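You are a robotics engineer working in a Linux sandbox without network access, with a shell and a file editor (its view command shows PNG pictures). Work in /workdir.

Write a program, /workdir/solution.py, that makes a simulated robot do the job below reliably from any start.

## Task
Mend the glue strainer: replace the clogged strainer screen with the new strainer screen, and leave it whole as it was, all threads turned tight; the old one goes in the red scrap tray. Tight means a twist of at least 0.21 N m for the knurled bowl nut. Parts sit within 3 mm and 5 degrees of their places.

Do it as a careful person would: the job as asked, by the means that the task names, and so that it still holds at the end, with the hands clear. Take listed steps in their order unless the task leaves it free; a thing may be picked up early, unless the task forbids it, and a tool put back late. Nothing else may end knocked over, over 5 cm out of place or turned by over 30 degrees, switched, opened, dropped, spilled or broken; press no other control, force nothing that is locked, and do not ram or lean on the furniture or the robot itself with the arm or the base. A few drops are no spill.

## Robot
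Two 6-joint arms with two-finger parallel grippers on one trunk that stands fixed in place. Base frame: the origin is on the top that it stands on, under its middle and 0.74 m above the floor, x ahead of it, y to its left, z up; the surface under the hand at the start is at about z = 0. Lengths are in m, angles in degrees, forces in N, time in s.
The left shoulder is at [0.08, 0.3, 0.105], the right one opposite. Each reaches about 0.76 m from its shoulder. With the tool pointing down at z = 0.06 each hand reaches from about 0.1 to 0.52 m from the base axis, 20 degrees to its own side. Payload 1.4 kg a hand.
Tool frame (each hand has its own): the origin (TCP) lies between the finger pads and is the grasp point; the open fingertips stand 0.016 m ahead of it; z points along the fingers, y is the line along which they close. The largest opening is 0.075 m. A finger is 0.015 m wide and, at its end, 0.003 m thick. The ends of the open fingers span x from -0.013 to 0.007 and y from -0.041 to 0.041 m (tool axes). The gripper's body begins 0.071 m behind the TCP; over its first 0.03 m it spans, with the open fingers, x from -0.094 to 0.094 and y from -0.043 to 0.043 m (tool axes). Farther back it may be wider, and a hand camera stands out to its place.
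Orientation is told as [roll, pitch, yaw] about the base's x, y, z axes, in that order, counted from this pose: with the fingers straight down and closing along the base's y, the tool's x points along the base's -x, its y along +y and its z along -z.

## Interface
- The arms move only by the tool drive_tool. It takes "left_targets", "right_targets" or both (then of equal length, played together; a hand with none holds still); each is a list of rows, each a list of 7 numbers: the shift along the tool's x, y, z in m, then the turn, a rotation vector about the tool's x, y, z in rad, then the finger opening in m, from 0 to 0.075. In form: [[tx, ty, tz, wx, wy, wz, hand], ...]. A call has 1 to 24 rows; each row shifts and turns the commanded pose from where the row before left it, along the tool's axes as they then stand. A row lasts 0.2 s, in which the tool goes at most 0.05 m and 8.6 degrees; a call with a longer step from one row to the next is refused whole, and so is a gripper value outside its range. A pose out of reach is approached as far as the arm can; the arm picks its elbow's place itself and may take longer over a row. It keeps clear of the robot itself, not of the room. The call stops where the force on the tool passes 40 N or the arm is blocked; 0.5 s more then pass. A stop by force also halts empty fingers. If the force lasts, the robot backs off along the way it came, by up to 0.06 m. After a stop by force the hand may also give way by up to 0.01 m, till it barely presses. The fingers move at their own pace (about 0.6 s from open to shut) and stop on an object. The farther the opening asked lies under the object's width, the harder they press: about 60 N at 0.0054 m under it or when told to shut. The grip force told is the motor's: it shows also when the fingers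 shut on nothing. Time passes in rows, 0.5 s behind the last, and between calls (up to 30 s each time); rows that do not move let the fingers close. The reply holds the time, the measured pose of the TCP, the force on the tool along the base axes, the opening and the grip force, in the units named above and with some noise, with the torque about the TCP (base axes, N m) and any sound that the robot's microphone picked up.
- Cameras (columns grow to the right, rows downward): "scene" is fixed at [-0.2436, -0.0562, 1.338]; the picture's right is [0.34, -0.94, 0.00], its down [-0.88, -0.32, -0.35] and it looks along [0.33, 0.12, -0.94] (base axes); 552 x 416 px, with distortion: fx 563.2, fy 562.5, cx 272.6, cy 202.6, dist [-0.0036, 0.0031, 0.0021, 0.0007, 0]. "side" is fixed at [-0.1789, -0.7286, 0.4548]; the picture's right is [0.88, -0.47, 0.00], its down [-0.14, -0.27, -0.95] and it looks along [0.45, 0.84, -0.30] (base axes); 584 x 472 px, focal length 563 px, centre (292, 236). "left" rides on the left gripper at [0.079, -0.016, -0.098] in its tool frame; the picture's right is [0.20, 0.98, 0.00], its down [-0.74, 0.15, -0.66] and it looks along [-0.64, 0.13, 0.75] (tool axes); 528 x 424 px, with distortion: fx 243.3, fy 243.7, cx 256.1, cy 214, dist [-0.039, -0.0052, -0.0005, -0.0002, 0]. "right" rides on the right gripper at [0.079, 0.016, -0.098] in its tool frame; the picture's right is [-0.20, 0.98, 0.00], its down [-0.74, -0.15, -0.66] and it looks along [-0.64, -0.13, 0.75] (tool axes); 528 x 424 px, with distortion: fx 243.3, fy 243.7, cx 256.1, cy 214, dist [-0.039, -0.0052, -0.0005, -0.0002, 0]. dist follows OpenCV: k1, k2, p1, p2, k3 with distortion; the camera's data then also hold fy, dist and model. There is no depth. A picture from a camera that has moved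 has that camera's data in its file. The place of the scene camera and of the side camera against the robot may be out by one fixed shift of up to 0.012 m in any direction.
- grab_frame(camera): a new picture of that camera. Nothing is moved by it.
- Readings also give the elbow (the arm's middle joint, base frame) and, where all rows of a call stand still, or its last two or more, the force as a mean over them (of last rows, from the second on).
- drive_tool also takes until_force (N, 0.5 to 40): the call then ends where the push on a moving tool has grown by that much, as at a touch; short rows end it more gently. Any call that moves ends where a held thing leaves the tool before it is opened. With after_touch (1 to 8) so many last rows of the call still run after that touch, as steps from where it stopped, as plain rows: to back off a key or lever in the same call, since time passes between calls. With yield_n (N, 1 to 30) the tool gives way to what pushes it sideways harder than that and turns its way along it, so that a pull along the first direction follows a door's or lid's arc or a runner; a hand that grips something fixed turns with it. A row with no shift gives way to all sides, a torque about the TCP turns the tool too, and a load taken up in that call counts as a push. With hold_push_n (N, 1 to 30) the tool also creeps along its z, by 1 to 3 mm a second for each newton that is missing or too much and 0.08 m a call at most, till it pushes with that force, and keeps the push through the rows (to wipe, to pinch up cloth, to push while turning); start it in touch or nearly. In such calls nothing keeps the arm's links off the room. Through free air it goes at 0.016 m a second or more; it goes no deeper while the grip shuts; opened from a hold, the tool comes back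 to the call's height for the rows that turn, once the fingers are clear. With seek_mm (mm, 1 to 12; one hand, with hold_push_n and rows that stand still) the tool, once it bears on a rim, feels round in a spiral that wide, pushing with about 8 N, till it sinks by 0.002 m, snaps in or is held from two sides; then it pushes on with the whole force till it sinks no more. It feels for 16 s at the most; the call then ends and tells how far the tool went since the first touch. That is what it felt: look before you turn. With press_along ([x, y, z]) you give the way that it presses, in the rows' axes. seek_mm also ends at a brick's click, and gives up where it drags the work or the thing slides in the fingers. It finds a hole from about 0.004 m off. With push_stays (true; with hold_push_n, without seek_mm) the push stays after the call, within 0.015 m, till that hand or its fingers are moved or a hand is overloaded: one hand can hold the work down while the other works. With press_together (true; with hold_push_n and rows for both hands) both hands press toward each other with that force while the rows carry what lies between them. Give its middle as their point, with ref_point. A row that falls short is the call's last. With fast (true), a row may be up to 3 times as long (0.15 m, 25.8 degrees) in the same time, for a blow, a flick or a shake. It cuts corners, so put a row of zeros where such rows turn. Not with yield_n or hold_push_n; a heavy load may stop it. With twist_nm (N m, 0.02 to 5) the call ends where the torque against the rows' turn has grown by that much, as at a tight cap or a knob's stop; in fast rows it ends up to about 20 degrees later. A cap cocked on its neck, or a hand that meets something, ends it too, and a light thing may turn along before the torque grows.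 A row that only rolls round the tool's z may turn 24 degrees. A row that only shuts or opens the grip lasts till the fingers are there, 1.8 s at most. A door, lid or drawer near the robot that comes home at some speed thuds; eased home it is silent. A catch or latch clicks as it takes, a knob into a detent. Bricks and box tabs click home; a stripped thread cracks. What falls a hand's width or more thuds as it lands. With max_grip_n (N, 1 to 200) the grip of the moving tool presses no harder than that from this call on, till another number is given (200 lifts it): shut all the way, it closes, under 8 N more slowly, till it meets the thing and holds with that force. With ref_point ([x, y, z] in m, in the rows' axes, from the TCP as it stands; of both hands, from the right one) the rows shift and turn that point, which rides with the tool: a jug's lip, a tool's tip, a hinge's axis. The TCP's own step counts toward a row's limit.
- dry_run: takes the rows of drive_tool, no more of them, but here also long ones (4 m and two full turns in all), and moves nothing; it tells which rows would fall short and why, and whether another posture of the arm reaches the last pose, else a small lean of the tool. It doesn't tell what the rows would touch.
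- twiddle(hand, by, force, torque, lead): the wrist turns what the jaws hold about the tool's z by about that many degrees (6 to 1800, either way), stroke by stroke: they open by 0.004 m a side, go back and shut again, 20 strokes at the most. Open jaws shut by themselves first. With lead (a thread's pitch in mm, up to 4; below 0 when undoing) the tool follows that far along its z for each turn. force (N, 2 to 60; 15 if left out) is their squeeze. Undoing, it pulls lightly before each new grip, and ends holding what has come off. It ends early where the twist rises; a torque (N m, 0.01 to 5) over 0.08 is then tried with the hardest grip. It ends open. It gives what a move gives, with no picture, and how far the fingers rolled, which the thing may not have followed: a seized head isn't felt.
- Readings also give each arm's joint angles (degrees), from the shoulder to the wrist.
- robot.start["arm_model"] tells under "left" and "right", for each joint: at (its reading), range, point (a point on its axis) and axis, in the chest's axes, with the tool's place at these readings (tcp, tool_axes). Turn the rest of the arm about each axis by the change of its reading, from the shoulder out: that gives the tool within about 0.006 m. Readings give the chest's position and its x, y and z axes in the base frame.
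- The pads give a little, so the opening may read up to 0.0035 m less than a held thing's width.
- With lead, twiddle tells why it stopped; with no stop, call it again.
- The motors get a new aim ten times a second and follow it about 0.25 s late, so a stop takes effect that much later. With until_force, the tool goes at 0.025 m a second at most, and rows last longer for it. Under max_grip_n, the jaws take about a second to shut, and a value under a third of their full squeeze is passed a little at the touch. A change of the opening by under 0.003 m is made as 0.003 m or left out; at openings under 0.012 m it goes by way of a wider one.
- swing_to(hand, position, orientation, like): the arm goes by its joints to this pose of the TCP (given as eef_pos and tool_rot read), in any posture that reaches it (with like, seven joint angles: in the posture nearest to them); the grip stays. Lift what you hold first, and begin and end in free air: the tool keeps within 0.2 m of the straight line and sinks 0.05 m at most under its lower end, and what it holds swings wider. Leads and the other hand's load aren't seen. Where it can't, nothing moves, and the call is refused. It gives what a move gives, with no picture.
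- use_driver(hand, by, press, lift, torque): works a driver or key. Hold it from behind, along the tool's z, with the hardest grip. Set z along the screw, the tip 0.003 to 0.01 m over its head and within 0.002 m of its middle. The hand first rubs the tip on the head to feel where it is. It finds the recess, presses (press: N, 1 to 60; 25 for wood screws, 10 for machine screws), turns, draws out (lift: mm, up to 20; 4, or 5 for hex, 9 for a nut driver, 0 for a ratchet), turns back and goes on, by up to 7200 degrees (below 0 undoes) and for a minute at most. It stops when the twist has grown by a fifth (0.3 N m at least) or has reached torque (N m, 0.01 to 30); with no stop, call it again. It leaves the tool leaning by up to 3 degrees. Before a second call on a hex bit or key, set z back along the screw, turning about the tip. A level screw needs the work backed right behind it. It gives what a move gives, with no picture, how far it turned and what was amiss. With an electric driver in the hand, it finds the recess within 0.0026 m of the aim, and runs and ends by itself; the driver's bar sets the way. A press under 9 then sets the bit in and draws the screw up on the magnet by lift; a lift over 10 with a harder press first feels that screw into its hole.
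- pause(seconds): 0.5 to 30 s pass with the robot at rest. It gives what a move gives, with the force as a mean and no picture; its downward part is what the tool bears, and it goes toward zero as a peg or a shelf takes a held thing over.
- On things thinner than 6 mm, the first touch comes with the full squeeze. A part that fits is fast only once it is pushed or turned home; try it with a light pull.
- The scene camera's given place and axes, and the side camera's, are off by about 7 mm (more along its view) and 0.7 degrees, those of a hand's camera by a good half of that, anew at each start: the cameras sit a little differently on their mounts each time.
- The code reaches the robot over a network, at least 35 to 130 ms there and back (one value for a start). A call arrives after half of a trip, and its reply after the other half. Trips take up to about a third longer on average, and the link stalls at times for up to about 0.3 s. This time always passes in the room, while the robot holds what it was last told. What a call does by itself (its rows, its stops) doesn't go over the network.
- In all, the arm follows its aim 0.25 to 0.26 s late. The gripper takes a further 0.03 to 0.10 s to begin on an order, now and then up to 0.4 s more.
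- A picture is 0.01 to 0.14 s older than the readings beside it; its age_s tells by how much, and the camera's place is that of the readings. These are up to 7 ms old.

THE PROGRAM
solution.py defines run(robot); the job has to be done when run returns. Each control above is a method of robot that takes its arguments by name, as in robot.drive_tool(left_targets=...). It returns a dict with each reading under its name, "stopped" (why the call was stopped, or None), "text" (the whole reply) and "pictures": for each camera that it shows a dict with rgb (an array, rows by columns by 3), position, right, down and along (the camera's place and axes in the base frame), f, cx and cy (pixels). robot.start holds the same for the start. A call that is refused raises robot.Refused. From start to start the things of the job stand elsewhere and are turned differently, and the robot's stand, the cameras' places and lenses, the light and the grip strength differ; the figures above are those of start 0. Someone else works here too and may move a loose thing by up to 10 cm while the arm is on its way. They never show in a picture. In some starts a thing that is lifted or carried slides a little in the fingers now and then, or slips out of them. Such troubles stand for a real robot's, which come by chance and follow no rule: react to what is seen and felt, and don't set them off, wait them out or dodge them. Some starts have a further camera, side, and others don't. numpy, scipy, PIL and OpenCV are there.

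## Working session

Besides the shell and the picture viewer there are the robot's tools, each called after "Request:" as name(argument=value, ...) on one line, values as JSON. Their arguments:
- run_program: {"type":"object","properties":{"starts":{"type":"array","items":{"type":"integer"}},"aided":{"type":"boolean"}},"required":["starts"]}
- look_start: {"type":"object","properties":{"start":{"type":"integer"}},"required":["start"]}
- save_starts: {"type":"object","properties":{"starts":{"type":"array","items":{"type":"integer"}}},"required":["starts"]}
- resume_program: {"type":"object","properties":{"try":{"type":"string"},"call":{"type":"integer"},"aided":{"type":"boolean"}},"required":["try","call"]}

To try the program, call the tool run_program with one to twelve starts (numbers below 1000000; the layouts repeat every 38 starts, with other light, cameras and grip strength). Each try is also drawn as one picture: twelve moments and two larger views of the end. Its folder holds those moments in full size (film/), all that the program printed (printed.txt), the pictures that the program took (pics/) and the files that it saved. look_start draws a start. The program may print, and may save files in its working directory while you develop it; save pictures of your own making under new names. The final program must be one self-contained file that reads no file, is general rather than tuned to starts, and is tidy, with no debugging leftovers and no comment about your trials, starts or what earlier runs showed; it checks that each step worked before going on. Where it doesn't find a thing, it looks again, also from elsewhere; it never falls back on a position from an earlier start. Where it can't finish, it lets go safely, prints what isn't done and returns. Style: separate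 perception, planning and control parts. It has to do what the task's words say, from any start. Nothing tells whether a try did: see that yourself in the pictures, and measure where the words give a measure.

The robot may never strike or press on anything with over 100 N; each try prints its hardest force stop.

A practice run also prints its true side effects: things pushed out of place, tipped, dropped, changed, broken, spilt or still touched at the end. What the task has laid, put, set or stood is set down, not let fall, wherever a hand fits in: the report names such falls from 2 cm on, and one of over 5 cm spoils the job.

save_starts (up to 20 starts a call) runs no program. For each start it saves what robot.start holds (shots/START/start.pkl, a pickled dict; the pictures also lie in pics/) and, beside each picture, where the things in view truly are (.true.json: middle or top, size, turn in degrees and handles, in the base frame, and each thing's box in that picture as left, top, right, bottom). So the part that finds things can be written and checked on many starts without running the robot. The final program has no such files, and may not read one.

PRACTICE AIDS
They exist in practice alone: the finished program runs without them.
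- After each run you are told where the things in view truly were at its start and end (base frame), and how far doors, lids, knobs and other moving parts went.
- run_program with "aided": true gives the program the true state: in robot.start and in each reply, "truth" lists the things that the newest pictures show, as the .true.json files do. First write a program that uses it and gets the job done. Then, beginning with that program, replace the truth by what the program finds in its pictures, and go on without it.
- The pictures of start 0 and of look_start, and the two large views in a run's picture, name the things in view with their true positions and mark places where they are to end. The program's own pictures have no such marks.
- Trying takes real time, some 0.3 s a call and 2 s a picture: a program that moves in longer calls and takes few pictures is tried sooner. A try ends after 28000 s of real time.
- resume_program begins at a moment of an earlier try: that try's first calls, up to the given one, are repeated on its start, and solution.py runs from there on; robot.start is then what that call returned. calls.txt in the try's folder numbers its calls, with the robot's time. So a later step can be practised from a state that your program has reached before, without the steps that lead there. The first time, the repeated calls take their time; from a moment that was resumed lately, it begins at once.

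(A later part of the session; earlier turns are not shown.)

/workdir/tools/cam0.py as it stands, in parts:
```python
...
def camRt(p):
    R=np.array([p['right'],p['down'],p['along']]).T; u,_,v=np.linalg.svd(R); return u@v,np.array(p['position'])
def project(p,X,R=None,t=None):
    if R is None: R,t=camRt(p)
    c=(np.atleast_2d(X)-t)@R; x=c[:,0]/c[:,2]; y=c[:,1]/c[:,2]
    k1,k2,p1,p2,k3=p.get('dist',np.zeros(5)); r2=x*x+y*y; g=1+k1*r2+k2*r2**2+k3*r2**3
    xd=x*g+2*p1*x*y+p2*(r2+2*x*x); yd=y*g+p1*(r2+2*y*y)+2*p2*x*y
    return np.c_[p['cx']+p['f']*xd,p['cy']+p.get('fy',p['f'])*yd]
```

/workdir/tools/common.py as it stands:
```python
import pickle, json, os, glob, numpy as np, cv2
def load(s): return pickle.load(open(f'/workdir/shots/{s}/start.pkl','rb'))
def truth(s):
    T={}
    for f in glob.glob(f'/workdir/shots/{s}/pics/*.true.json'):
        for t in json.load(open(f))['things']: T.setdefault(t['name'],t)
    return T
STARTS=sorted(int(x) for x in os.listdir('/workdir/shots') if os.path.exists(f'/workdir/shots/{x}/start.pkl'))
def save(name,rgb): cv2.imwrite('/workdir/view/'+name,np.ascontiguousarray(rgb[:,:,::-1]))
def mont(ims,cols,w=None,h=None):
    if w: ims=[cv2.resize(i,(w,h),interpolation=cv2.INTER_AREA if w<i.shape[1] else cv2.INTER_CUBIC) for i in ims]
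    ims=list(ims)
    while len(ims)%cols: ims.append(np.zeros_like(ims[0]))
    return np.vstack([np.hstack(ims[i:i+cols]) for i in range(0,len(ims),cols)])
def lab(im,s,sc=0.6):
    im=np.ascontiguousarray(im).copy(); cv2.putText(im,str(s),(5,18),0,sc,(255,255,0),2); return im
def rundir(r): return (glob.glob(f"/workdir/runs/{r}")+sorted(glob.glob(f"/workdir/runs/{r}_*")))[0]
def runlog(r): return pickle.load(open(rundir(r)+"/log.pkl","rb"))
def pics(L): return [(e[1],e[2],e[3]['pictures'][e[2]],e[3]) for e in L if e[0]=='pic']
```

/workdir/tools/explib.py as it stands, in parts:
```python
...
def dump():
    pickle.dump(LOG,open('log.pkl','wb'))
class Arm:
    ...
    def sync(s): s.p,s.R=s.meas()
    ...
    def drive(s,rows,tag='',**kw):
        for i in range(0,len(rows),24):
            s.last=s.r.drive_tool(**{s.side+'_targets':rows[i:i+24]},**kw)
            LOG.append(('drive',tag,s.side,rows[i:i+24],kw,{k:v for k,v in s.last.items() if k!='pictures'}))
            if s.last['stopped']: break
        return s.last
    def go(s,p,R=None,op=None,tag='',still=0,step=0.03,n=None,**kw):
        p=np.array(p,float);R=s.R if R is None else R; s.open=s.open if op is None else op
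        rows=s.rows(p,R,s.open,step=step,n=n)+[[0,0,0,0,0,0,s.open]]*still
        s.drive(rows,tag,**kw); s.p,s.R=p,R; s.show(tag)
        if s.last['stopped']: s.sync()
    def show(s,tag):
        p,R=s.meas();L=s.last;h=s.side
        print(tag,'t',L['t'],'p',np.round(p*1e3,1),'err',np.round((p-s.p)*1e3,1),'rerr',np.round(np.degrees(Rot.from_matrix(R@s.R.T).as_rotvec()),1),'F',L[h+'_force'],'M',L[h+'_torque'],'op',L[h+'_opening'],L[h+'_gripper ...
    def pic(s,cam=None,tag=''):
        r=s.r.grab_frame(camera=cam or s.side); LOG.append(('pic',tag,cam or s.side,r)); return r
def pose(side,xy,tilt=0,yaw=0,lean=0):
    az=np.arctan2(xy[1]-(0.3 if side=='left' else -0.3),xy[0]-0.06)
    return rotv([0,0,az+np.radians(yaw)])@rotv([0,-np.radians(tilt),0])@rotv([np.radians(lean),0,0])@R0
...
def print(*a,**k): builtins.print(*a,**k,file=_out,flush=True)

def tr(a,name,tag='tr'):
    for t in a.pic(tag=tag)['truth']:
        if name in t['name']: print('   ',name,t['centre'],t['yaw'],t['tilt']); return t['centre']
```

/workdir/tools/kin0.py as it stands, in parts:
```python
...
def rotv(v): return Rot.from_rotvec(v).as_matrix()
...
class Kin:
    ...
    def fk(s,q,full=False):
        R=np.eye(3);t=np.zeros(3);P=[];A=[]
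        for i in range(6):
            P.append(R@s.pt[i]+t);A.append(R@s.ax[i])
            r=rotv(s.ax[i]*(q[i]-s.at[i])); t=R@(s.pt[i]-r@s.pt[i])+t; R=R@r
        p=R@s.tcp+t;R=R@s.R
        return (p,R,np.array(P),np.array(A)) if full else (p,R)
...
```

View /workdir/view/a.png

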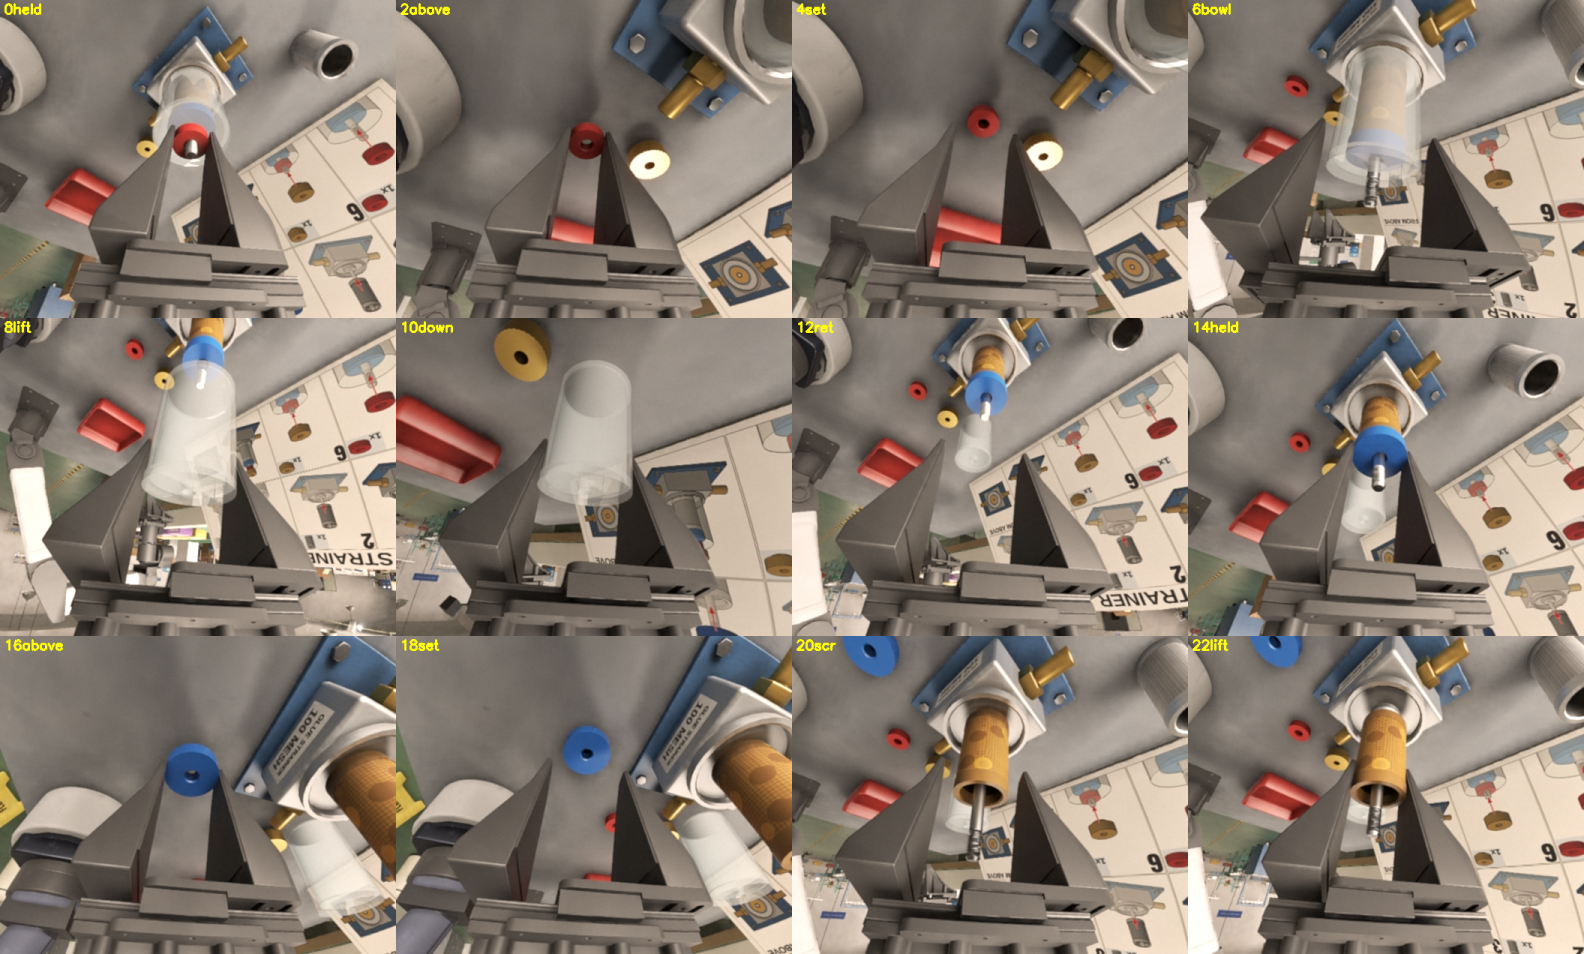

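View /workdir/view/m_scene0.png

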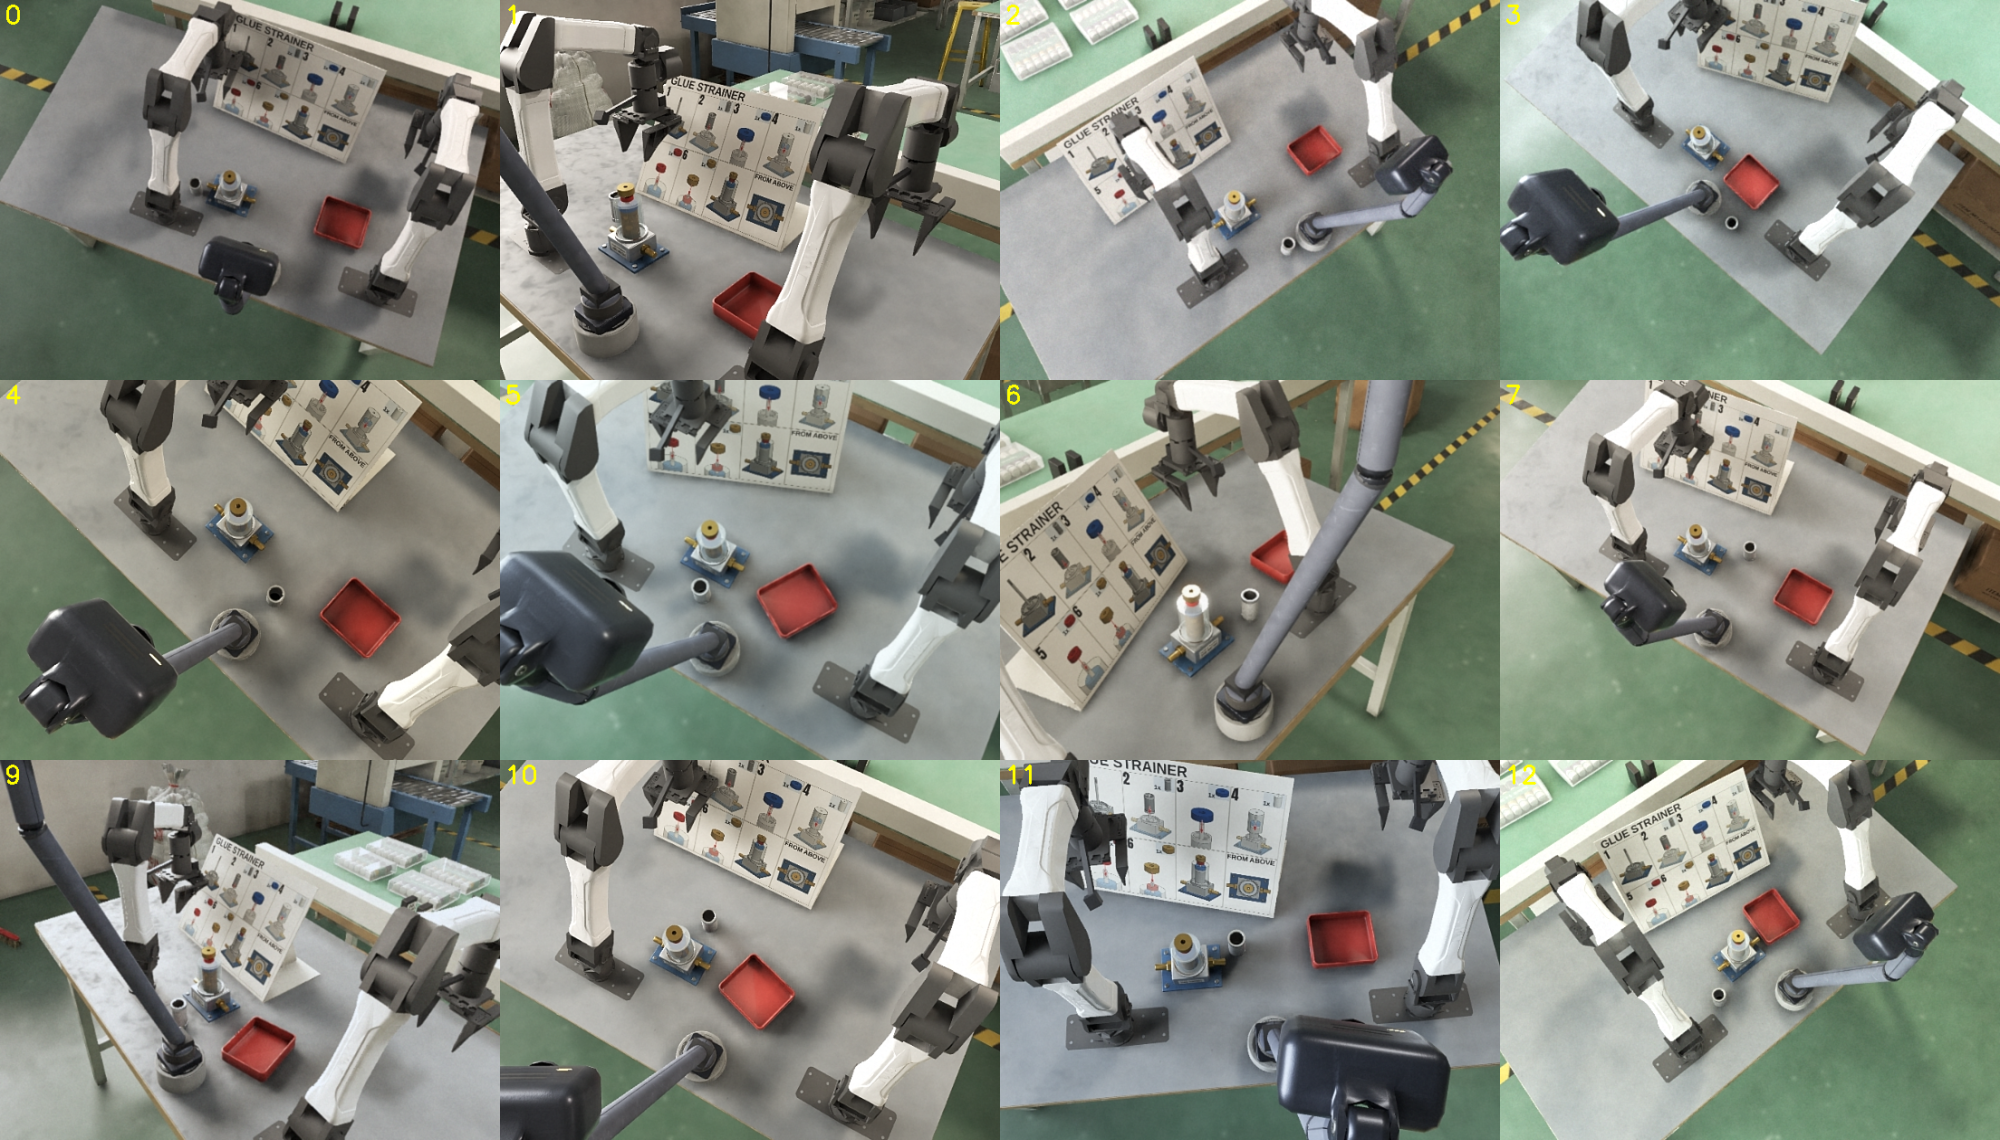

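```bash
cd /workdir && tail -3 runs/009_start1/calls.txt | cut -c1-200; cat > exp8.py <<'EOF'
def run(robot):
    np.set_printoptions(suppress=True)
    import os
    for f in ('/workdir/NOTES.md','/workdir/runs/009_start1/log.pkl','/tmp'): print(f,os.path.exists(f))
    print(os.getcwd(), os.listdir('.'), list(robot.start.keys()), os.cpu_count())
    t0=time.process_time(); x=np.random.rand(1000,1000); [np.sin(x) for _ in range(30)]; print('cpu',time.process_time()-t0)
    a=Arm(robot,'left'); xy=np.array([0.17,0.15]); a.open=0.06
    E=rotv([0,0,np.radians(-.9)])@rotv([np.radians(.35),np.radians(2.3),0]); off=np.array([0.001,0.0035,0.002])
    def G(xy,z,tilt=0,tag='',yaw=0,lean=0,**kw): a.go(np.r_[xy,z]+off,E@pose('left',xy,tilt,yaw,lean),tag=tag,**kw)
    def servo(name,goal,n=3):
        for i in range(n):
            c=np.array(tr(a,name,'servo')); d=np.array(goal)-c
            if np.abs(d[:2]).max()<.0006 and abs(d[2])<.003: break
            a.go(a.p+d,tag='servo',still=1)
    try:
        P=np.array([.226,.272])
        G(P,0.17,20,'over'); G(P,0.11,20,'over',still=1); a.pic(tag='pre'); G(P,0.052,20,'at',still=1); a.pic(tag='at')
        a.go(a.p,op=0,tag='shut',max_grip_n=20); tr(a,'new strainer','held')
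        G(P,0.21,20,'lift'); G(xy,0.215,20,'over',still=1); servo('new strainer',[.17,.15,.19])
        a.go(a.p+[0,0,-.095],tag='down',step=.015,still=1); servo('new strainer',[.17,.15,.093]); base=a.p.copy()
        for d in ([0,0],[.002,0],[0,.002],[-.004,0],[0,-.004]):
            print('== offset',d); a.go(base+[*d,0],tag='off',still=1); tr(a,'new strainer')
            a.go(a.p+[0,0,-.026],tag='push',step=.004,still=1); tr(a,'new strainer','push'); a.go(base+[*d,0],tag='back')
        a.go(base,tag='off'); a.go(a.p+[0,0,-.023],tag='push',step=.004,still=1); a.go(a.p,op=.055,tag='open'); tr(a,'new strainer','set')
        G(xy,0.19,20,'up'); P=np.array([.081,.11]); G(P,0.19,12,'carry'); G(P,0.07,0,'pre',still=1); a.pic(tag='pre'); G(P,0.018,0,'at',still=1); a.pic(tag='at')
        a.go(a.p,op=0,tag='shut',max_grip_n=30); tr(a,'retainer','held')
        G(P,0.12,0,'lift'); G(P,0.19,12,'lift'); G(xy,0.19,12,'over'); G(xy,0.168,0,'over',still=1); servo('retainer',[.17,.15,.155]); base=a.p.copy()
        for d in ([0,0],[.0015,0],[0,.0015],[-.003,0],[0,-.003]):
            print('== offset',d); a.go(base+[*d,0],tag='off',still=1); tr(a,'retainer')
            a.go(a.p+[0,0,-.018],tag='push',step=.004,still=1); tr(a,'retainer','push'); a.go(base+[*d,0],tag='back')
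        for d in ([.003,0],[0,.004]):
            print('== seek',d); a.go(base+[*d,0],tag='off',still=1); a.go(a.p+[0,0,-.004],tag='near');tr(a,'retainer')
            r=a.drive([[0,0,0,0,0,0,0]]*3,'seek',hold_push_n=8,seek_mm=5); a.show('seek'); print(r['text'][:500]); tr(a,'retainer','seek'); a.sync()
            a.go(np.r_[a.p[:2],base[2]],tag='back')
    finally: dump()
EOF
cat tools/kin0.py tools/explib.py exp8.py > solution.py
```

```text
317 404.0 s drive_tool
318 404.1 s grab_frame
319 404.1 s grab_frame
```

Request:
resume_program(try="009_start1", call=317, aided=true)

```text
start 1: the program ran to its end; ended at 524 s after 107 calls; force stops 3, the hardest at 42 N; side effects: none; picture: runs/010_start1/film.png
truly, at the start (base frame, m): new strainer screen middle [0.226, 0.272, 0.031], turned -30.0 degrees; blue screen retainer middle [0.17, 0.15, 0.11], turned -90.0 degrees; clear strainer bowl middle [0.17, 0.15, 0.083], turned -90.0 degrees; red sealing collar middle [0.17, 0.15, 0.128], turned -90.0 degrees; knurled bowl nut middle [0.17, 0.15, 0.142], turned -90.0 degrees; clogged strainer screen middle [0.17, 0.15, 0.073], turned -90.0 degrees; red scrap tray inside top [0.2, -0.16, 0.004], turned -90.0 degrees; leaflet middle [0.437, 0.137, 0.133], turned -84.0 degrees; red scrap tray middle [0.2, -0.16, 0.015], turned -90.0 degrees
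truly, at the end (base frame, m): new strainer screen middle [0.224, 0.277, 0.031], turned -30.0 degrees; blue screen retainer middle [0.081, 0.11, 0.006], turned -119.0 degrees; clear strainer bowl middle [0.248, 0.054, 0.041], turned -87.0 degrees; red sealing collar middle [0.14, 0.035, 0.005], turned -108.0 degrees; knurled bowl nut middle [0.197, 0.038, 0.009], turned -102.0 degrees; clogged strainer screen middle [0.197, -0.158, 0.035], turned -109.0 degrees; red scrap tray inside top [0.2, -0.16, 0.004], turned -90.0 degrees; leaflet middle [0.437, 0.137, 0.133], turned -84.0 degrees; red scrap tray middle [0.2, -0.16, 0.015], turned -90.0 degrees
```

```bash
cd /workdir && cut -c1-210 runs/010_start1/out.txt | head -40; python -c "
import sys; sys.path.insert(0,'tools')
from common import *
P=pics(runlog('010'))
save('a.png',mont([lab(P[i][2]['rgb'],str(i)+P[i][0]) for i in range(0,4)],4,396,318))
"
```

```text
/workdir/NOTES.md True
/workdir/runs/009_start1/log.pkl True
/tmp True
/workdir/runs/010_start1 ['.link', 'solution.py', 'printed.txt', 'out.txt'] ['stopped', 'text', 't', 'left_eef_pos', 'left_tool_rot', 'left_force', 'left_torque', 'left_opening', 'left_gripper_force', 'left_joi
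cpu 0.49719645999999995
over t 406.4 p [226.3 276.6 174.4] err [-0.7  1.1  2.4] rerr [ 0.1 -0.3  0.1] F [0.4, -1.7, 2.1] M [0.01, 0.06, 0.04] op 0.0598 0.1  
over t 407.8 p [227.4 278.2 113.1] err [0.4 2.7 1.1] rerr [ 0.3 -0.3  0.1] F [0.9, -1.0, 1.2] M [-0.01, 0.04, 0.02] op 0.0598 0.0  
at t 408.8 p [227.8 277.1  90.7] err [ 0.8  1.6 36.7] rerr [ 0.3 -0.3 -0. ] F [0.2, 0.7, 0.9] M [0.05, 0.08, -0.04] op 0.0598 0.2  REACH
shut t 412.2 p [227.8 276.   90.3] err [ 0.8  0.5 36.3] rerr [ 0.1 -0.1  0.1] F [0.5, 0.0, -0.6] M [0.0, 0.01, 0.02] op 0.0003 0.1  
    new strainer [0.226, 0.272, 0.031] -30.0 0
lift t 414.1 p [226.2 276.5 228.7] err [-0.8  1.  16.7] rerr [ 0.1 -0.2  0.1] F [-0.8, 0.4, -1.1] M [-0.01, -0.02, -0.03] op 0.0003 0.1  REACH
over t 415.1 p [219.5 257.9 229.1] err [ 48.5 104.4  12.1] rerr [ 1.2 -0.9 37.8] F [0.5, 0.4, 0.8] M [-0.04, -0.03, -0.03] op 0.0003 0.0  REACH
    new strainer [0.226, 0.272, 0.031] -30.0 0
servo t 416.0 p [219.6 255.5 229.3] err [ 104.6  224.  -146.7] rerr [ 1.1 -0.7 37.8] F [0.1, 0.4, -0.7] M [-0.02, -0.02, -0.01] op 0.0003 0.0  REACH
    new strainer [0.226, 0.272, 0.031] -30.0 0
servo t 416.9 p [220.9 252.8 230.9] err [ 161.9  343.3 -304.1] rerr [ 1.  -0.8 37.7] F [0.9, 0.7, 2.2] M [0.01, 0.01, -0.05] op 0.0003 0.0  REACH
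    new strainer [0.226, 0.272, 0.031] -30.0 0
servo t 417.8 p [220.8 250.3 231.5] err [ 217.8  462.8 -462.5] rerr [ 1.1 -1.  37.6] F [-0.9, 1.2, 0.6] M [-0.01, 0.05, -0.05] op 0.0003 0.0  REACH
down t 420.0 p [222.8 255.1 138.9] err [ 219.8  467.6 -460.1] rerr [ 1.2 -1.2 37.8] F [0.4, 0.2, 0.7] M [0.02, 0.03, 0.03] op 0.0003 0.0  
    new strainer [0.226, 0.272, 0.031] -30.0 0
servo t 421.9 p [252.3 121.9 197. ] err [ 305.3  456.4 -464. ] rerr [ 0.8 -1.1 37.7] F [-1.6, 2.0, -1.6] M [-0.08, -0.01, -0.03] op 0.0003 0.1  
    new strainer [0.226, 0.272, 0.031] -30.0 0
servo t 423.3 p [272.   36.9 235. ] err [ 381.   493.4 -488. ] rerr [ 0.4 -1.1 37.7] F [-0.9, 2.4, -2.3] M [-0.04, 0.01, -0.01] op 0.0003 0.0  REACH
    new strainer [0.226, 0.272, 0.031] -30.0 0
servo t 424.2 p [273.5  33.9 235.5] err [ 438.5  612.4 -549.5] rerr [ 0.4 -1.1 37.7] F [-1.0, 1.0, -0.8] M [0.0, 0.0, -0.01] op 0.0003 0.0  REACH
== offset [0, 0]
off t 425.2 p [273.5  33.9 235.5] err [ 438.5  612.4 -549.5] rerr [ 0.4 -1.1 37.7] F [0.0, 0.4, -0.6] M [-0.03, 0.0, -0.02] op 0.0003 0.0  
    new strainer [0.226, 0.272, 0.031] -30.0 0
push t 427.6 p [274.9  32.9 207. ] err [ 439.9  611.4 -552. ] rerr [ 1.  -0.8 37.8] F [3.5, -5.3, 3.6] M [0.0, 0.08, 0.01] op 0.0003 0.1  
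    new strainer [0.226, 0.272, 0.031] -30.0 0
back t 428.5 p [273.9  32.6 235.7] err [ 438.9  611.1 -549.3] rerr [ 0.2 -1.1 37.6] F [-2.2, 3.3, -4.6] M [-0.06, -0.01, 0.0] op 0.0003 0.1  
== offset [0.002, 0]
off t 429.5 p [275.5  33.  234.9] err [ 438.5  611.5 -550.1] rerr [ 0.2 -1.2 37.8] F [1.0, -1.0, 1.3] M [0.0, 0.0, 0.01] op 0.0003 0.0  
    new strainer [0.226, 0.272, 0.031] -30.0 0
push t 431.8 p [275.   33.2 205.8] err [ 438.   611.7 -553.2] rerr [ 0.7 -1.1 37.8] F [1.5, -1.8, 0.8] M [0.04, 0.04, -0.01] op 0.0003 0.0  
    new strainer [0.226, 0.272, 0.031] -30.0 0
back t 432.9 p [275.   35.  233.8] err [ 438.   613.5 -551.2] rerr [-0.  -1.3 37.8] F [-3.0, 3.8, -3.8] M [-0.05, -0.04, 0.05] op 0.0003 0.1  
== offset [0, 0.002]
off t 433.9 p [273.3  34.  233.9] err [ 438.3  610.5 -551.1] rerr [-0.1 -1.4 37.8] F [0.1, 0.6, -0.9] M [-0.01, 0.0, -0.03] op 0.0003 0.0  
    new strainer [0.226, 0.272, 0.031] -30.0 0
```

View /workdir/runs/010_start1/film.png

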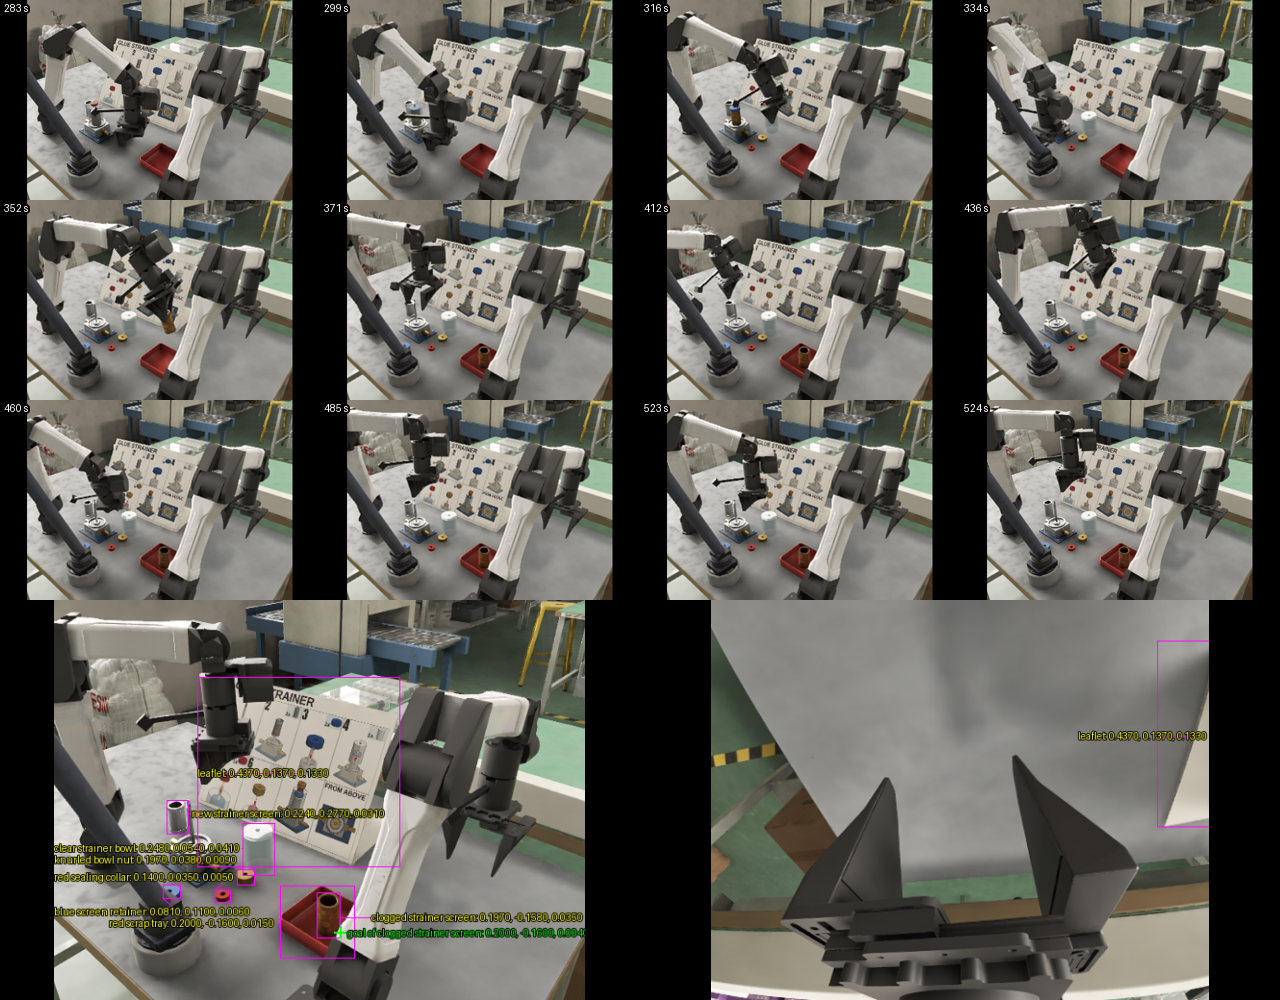

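```bash
cd /workdir && python -c "
import sys; sys.path.insert(0,'tools')
from common import *
L=runlog('010'); n=0
for e in L:
    if e[0]=='drive':
        n+=1
        if n in (2,3,5,6): print(e[1],len(e[3]),e[5]['text'][:1500],'\n')
"; grep -n "^over\|^carry" runs/010_start1/out.txt | cut -c1-150 | head
```

```text
over 4 t: 407.8
left_eef_pos: [0.2274, 0.2782, 0.1131]
left_tool_rot: [0.3, -17.9, -10.5]
left_force: [0.9, -1.0, 1.2]
left_torque: [-0.01, 0.04, 0.02]
left_opening: 0.0598
left_gripper_force: 0.0
left_joint angles: [7.6, -30.6, 0.0, 129.1, 63.7, 89.4, -2.8]
left_elbow: [-0.053, 0.315, 0.3319]
right_eef_pos: [0.3964, -0.2972, 0.1028]
right_tool_rot: [0.2, 2.1, 0.0]
right_force: [0.1, 0.3, 0.1]
right_torque: [-0.02, -0.01, 0.0]
right_opening: 0.0749
right_gripper_force: 0.0
right_joint angles: [0.3, 26.3, 0.0, 77.5, 78.3, 89.8, 0.4]
right_elbow: [0.197, -0.299, 0.342]
left joints allow a turn about the tool's z of: [130.0, -130.0]
chest position: [-0.0001, -0.0002, 0.105]
chest axes: [[1.0, 0.0, 0.0], [0.0, 1.0, 0.0], [0.0, 0.0, 1.0]] 

at 3 t: 408.8
left_eef_pos: [0.2278, 0.2771, 0.0907]
left_tool_rot: [0.3, -17.9, -10.6]
left_force: [0.2, 0.7, 0.9]
left_torque: [0.05, 0.08, -0.04]
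left_opening: 0.0598
left_gripper_force: 0.2
left_joint angles: [7.8, -30.8, 0.0, 134.3, 58.6, 89.4, -2.6]
left_elbow: [-0.0541, 0.316, 0.332]
left hand out of reach, approached as far as the arm can: row 1 (row 1: the arm would meet the robot's body; short by 0.006 m and 0.0 degrees)
right_eef_pos: [0.3964, -0.2972, 0.1028]
right_tool_rot: [0.2, 2.1, 0.0]
right_force: [0.1, 0.5, -0.1]
right_torque: [-0.02, 0.04, 0.01]
right_opening: 0.0749
right_gripper_force: 0.0
right_joint angles: [0.3, 26.3, 0.0, 77.5, 78.3, 89.8, 0.4]
right_elbow: [0.197, -0.299, 0.342]
left joints allow a turn about the tool's z of: [0.0, -130.0]
chest position: [-0.0001, -0.0002, 0.105]
chest axes: [[1.0, 0.0, 0.0], [0.0, 1.0, 0.0], [0.0, 0.0, 1.0]] 

lift 6 t: 414.1
left_eef_pos: [0.2262, 0.2765, 0.2287]
left_tool_rot: [0.1, -17.9, -10.4]
left_force: [-0.8, 0.4, -1.1]
left_torque: [-0.01, -0.02, -0.03]
left_opening: 0.0003
left_gripper_force: 0.1
left_joint angles: [8.0, -23.2, 0.0, 97.7, 87.6, 89.4, -2.3]
left_elbow: [-0.023, 0.312, 0.3482]
left hand out of reach, approached as far as the arm can: row 6 (row 6: joint 4 at its end (1 is at the shoulder); short by 0.019 m and 0.0 degrees)
right_eef_pos: [0.3964, -0.2972, 0.1028]
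right_tool_rot: [0.2, 2.1, 0.0]
right_force: [0.1, 0.4, -0.8]
right_torque: [0.0, 0.02, -0.01]
right_opening: 0.0749
right_gripper_force: 0.1
right_joint angles: [0.3, 26.3, 0.0, 77.5, 78.3, 89.8, 0.4]
right_elbow: [0.197, -0.299, 0.342]
left joints allow a turn about the tool's z of: [50.0, -40.0]
chest position: [-0.0001, -0.0002, 0.105]
chest axes: [[1.0, 0.0, 0.0], [0.0, 1.0, 0.0], [0.0, 0.0, 1.0]] 

over 8 t: 415.1
left_eef_pos: [0.2195, 0.2579, 0.2291]
left_tool_rot: [-0.2, -18.4, -16.8]
left_force: [0.5, 0.4, 0.8]
left_torque: [-0.04, -0.03, -0.03]
left_opening: 0.0003
left_gripper_force: 0.0
left_joint angles: [14.5, -24.2, 0.0, 98.2, 87.6, 89.1, -2.2]
left_elbow: [-0.025, 0.322, 0.346]
left hand out of reach, approached as far as the arm can: row 2 (row 2: joint 4 at its end (1 is at the shoulder); short by 0.02 m and 6.0 degrees)
right_eef_pos: [0.3964, -0.2972, 0.1028]
right_tool_rot: [0.2, 2.1, 0.0]
right_force: [-0.5, 0.4, -0.3]
right_torque: [-0.01, 0.04, 0.02]
right_opening: 0.0749
right_gripper_force: 0.1
right_joint angles: [0.3, 26.3, 0.0, 77.5, 78.3, 89.8, 0.4]
right_elbow: [0.197, -0.299, 0.342]
left joints allow a turn about the tool's z of: [40.0, -40.0]
chest position: [-0.0001, -0.0002, 0.105]
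chest axes: [[1.0, 0.0, 0.0], [0.0, 1.0, 0.0], [0.0, 0.0, 1.0]] 

6:over t 406.4 p [226.3 276.6 174.4] err [-0.7  1.1  2.4] rerr [ 0.1 -0.3  0.1] F [0.4, -1.7, 2.1] M [0.01, 0.06, 0.04] op 0.0598 0.1  
7:over t 407.8 p [227.4 278.2 113.1] err [0.4 2.7 1.1] rerr [ 0.3 -0.3  0.1] F [0.9, -1.0, 1.2] M [-0.01, 0.04, 0.02] op 0.0598 0.0  
12:over t 415.1 p [219.5 257.9 229.1] err [ 48.5 104.4  12.1] rerr [ 1.2 -0.9 37.8] F [0.5, 0.4, 0.8] M [-0.04, -0.03, -0.03] op 0.0003 0.0  REACH
61:carry t 454.4 p [222.8 196.   77.8] err [ 140.8   82.5 -114.2] rerr [  7.4 -15.8  38.1] F [15.8, 23.0, 11.9] M [-1.59, 1.58, -0.31] op 0.0514 0.1  
68:over t 464.6 p [166.9 153.5 192. ] err [-4.1  0.   0. ] rerr [-0.6  2.4 -0.1] F [-1.4, -0.1, -0.6] M [0.01, 0.0, 0.05] op 0.0 0.0  
69:over t 465.8 p [167.1 152.3 173.3] err [-3.9 -1.2  3.3] rerr [-2.4  1.2  0.5] F [0.0, -0.1, 0.1] M [-0.01, -0.01, -0.04] op 0.0 0.0  
```

```bash
cd /workdir && cat > /tmp/ov.py <<'EOF'
import sys; sys.path.insert(0,'/workdir/tools')
from common import *; from cam0 import *; from kin0 import *
print(np.array([load(s)['chest position'] for s in STARTS]).std(0), set(str(load(s)['chest axes']) for s in STARTS))
def ov(s,cam,box,sc=3):
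    d=load(s);p=d['pictures'][cam];im=cv2.resize(p['rgb'],None,fx=sc,fy=sc,interpolation=cv2.INTER_CUBIC); im=(255*(im/255.)**.7).astype(np.uint8)
    Rc,tc=camRt(p); S=[]
    for h in('left','right'):
        K=Kin(d,h); t,R,P,A=K.fk(K.at,True); sg=-1 if h=='left' else 1
        S+=[(P[0],.045),(P[1],.045),(P[2],.05),(P[3],.04),(P[4],.04),((P[1]+P[2])/2,.04),((P[2]+P[3])/2,.04)]
        for c,r in [((0,0,0),.003),((.083,sg*.016,-.103),.015),((-.044,0,-.12),.033),((-.044,0,-.165),.033),((-.094,.043,-.071),.003),((-.094,-.043,-.071),.003),((0,.043,-.071),.003),((0,-.043,-.071),.003)]: S.append((t+R@c,r))
    S+=[((0,0,0.02),.045),((0,0,.07),.035),((-.05,0,.2),.02),((-.1,0,.3),.02),((-.15,0,.4),.02)]
    L=truth(s)['leaflet']; a=np.radians(L['yaw']); u=np.array([np.cos(a),np.sin(a),0]); v=np.array([-np.sin(a),np.cos(a),0]); c=np.r_[L['centre'][:2],0]
    for e in(-1,1):
        for k,z in((-.0965,0),(.0965,0),(0,.265),(.0965,.265)): S.append((c+e*.21*u+k*v+[0,0,z],.004))
    for c,r in S:
        uv=project(p,np.array(c,float))[0]; z=(np.array(c)-tc)@Rc[:,2]
        cv2.circle(im,tuple(((uv+.5)*sc).astype(int).tolist()),max(2,int(r*p['f']/z*sc)),(0,255,0),1)
    return im
save('a.png',np.hstack([ov(9,'scene',0,2)[:832],ov(1,'side',0,2)[:832,:1000]]))
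EOF
python /tmp/ov.py
```

```text
[9.62405071e-05 1.12414240e-04 1.12997540e-04] {'[[1.0, 0.0, 0.0], [0.0, 1.0, 0.0], [0.0, 0.0, 1.0]]'}
```

View /workdir/view/a.png

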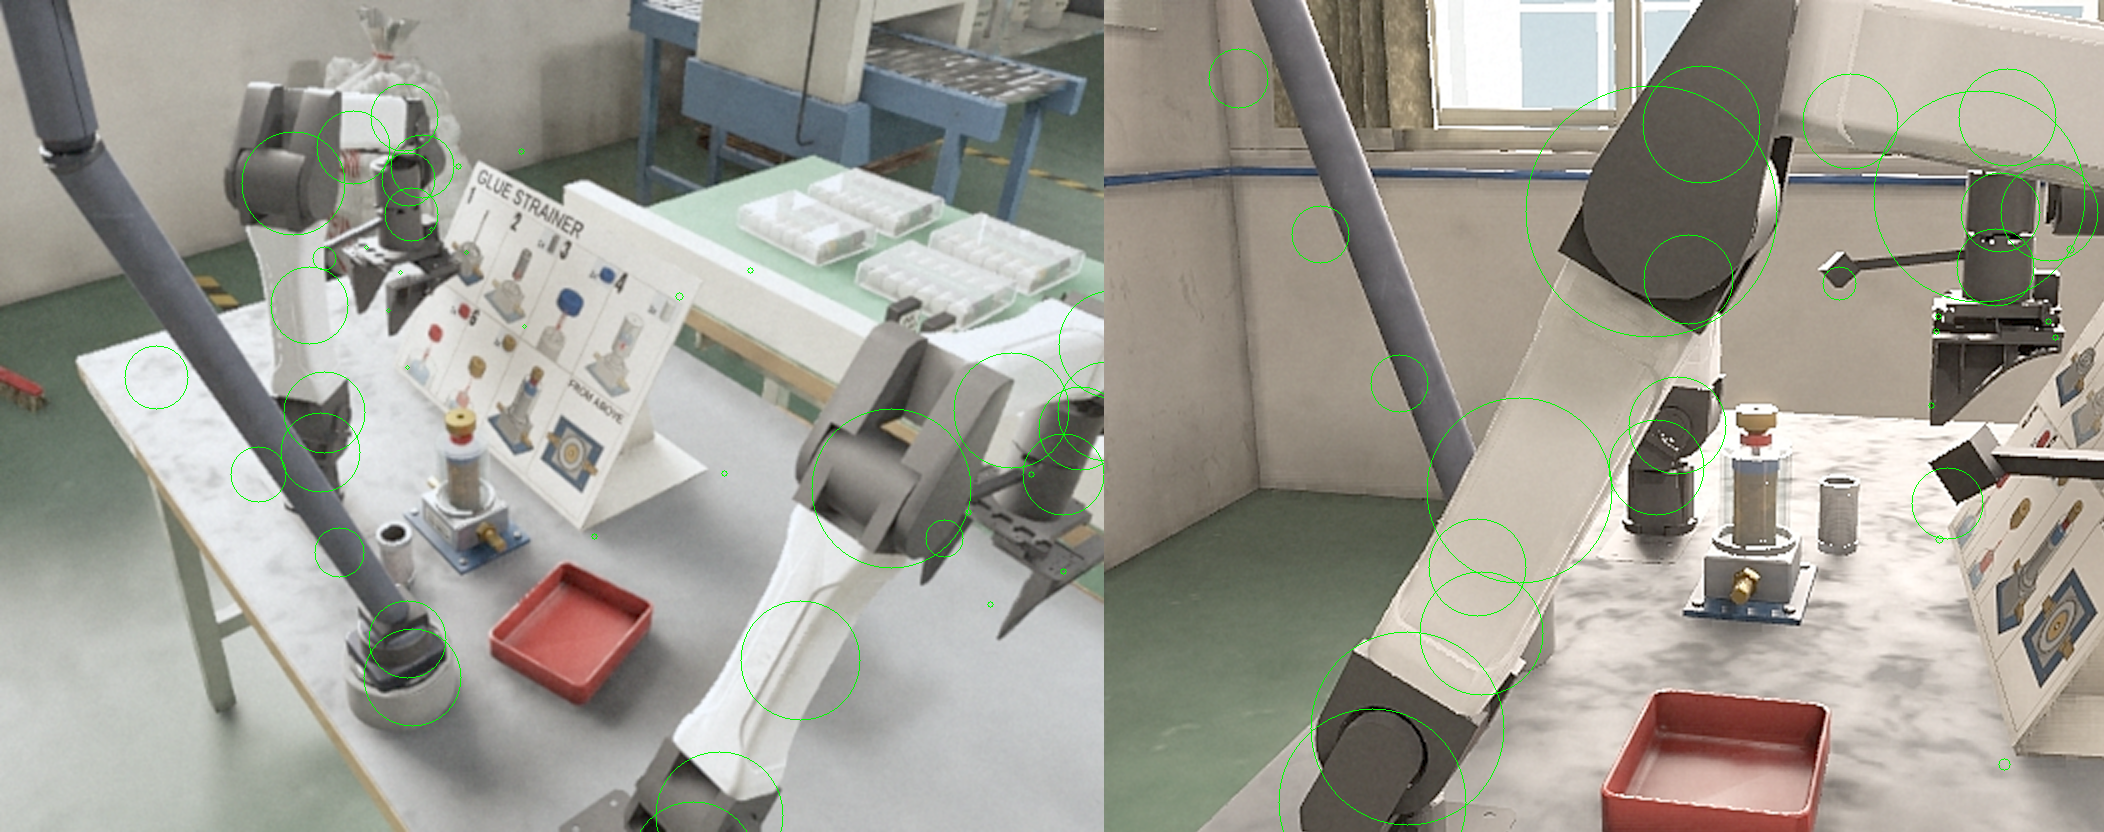

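```bash
cd /workdir
cat > /tmp/lf.py <<'EOF'
import sys; sys.path.insert(0,'/workdir/tools')
from common import *; from cam0 import *; from kin0 import *
from scipy.optimize import least_squares
np.set_printoptions(precision=4,suppress=True)
def back(s,cam,px,z):
    p=load(s)['pictures'][cam]; uv=(np.array(px)+.5)/2-.5
    return least_squares(lambda x:project(p,np.r_[x,z])[0]-uv,[.3,.1]).x
L=truth(9)['leaflet']; a=np.radians(L['yaw']); u=np.array([np.cos(a),np.sin(a)]); v=np.array([-np.sin(a),np.cos(a)])
for px,z in (((478,161),.265),((698,276),.265),((583,527),0),((706,467),0)):
    x=back(9,'scene',px,z)-L['centre'][:2]; print(x@u,x@v,z)
p=load(9)['pictures']['scene']
for px in ((72,155),(235,390),(380,600),(400,680)):
    uv=(np.array(px)+.5)/2-.5; print(least_squares(lambda x:project(p,np.r_[x[0],0,x[1]])[0]-uv,[0,.1]).x)
V,M=pickle.load(open('/workdir/tools/finger.pkl','rb')); print(V*1e3, M.mean(0)*1e3)
# rectified leaflets
ims=[]
for s,cam in((10,'scene'),(11,'scene'),(12,'scene'),(6,'scene'),(0,'scene'),(9,'scene')):
    p=load(s)['pictures'][cam]; L=truth(s)['leaflet']; a=np.radians(L['yaw']); u=np.array([np.cos(a),np.sin(a),0]); v=np.array([-np.sin(a),np.cos(a),0]); c=np.r_[L['centre'][:2],0]
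    U,W=np.meshgrid(np.linspace(-.25,.25,500),np.linspace(1.15,-.15,400)); X=c+U[...,None]*u+(-.0965+W[...,None]*.135)*v+W[...,None]*[0,0,.265]
    uv=project(p,X.reshape(-1,3)).reshape(400,500,2).astype(np.float32); im=cv2.remap(p['rgb'],uv[...,0],uv[...,1],cv2.INTER_CUBIC); cv2.rectangle(im,(40,46),(460,354),(0,255,0),1); ims.append(im)
save('a.png',mont(ims,3))
EOF
python /tmp/lf.py
```

```text
-0.21098924447481043 0.03023737295722319 0.265
0.18910346117167678 0.044191072370571356 0.265
0.19147289819673113 -0.09697871328685684 0
0.18944610995296038 0.08630976531733313 0
[-0.1636  0.547 ]
[-0.1037  0.3724]
[-0.0209  0.13  ]
[-0.0116  0.0247]
[[  5.6528 -23.7614 -63.6595]
 [  8.4119 -20.9109 -49.9216]
 [  8.1813  -6.1431 -13.9926]
 [  8.01    -1.6967  13.005 ]
 [  5.5416  -0.5396  15.8379]
 [ -5.6449   0.0271  14.5492]
 [-53.1293  -2.9482 -36.2677]
 [-60.6219   2.8298 -46.5465]
 [ -7.5767  -0.682   12.7069]
 [  5.4393  -0.0943  16.1205]
 [  8.1811   1.5124  12.8822]
 [  7.617    6.4813 -12.7194]
 [  6.8818  24.4174 -53.8273]
 [  6.6789  24.3819 -61.6622]
 [-49.5765  23.2812 -62.623 ]] [ 0.1939  0.1499 -0.0281  0.6092  0.1221 -3.1298]
```

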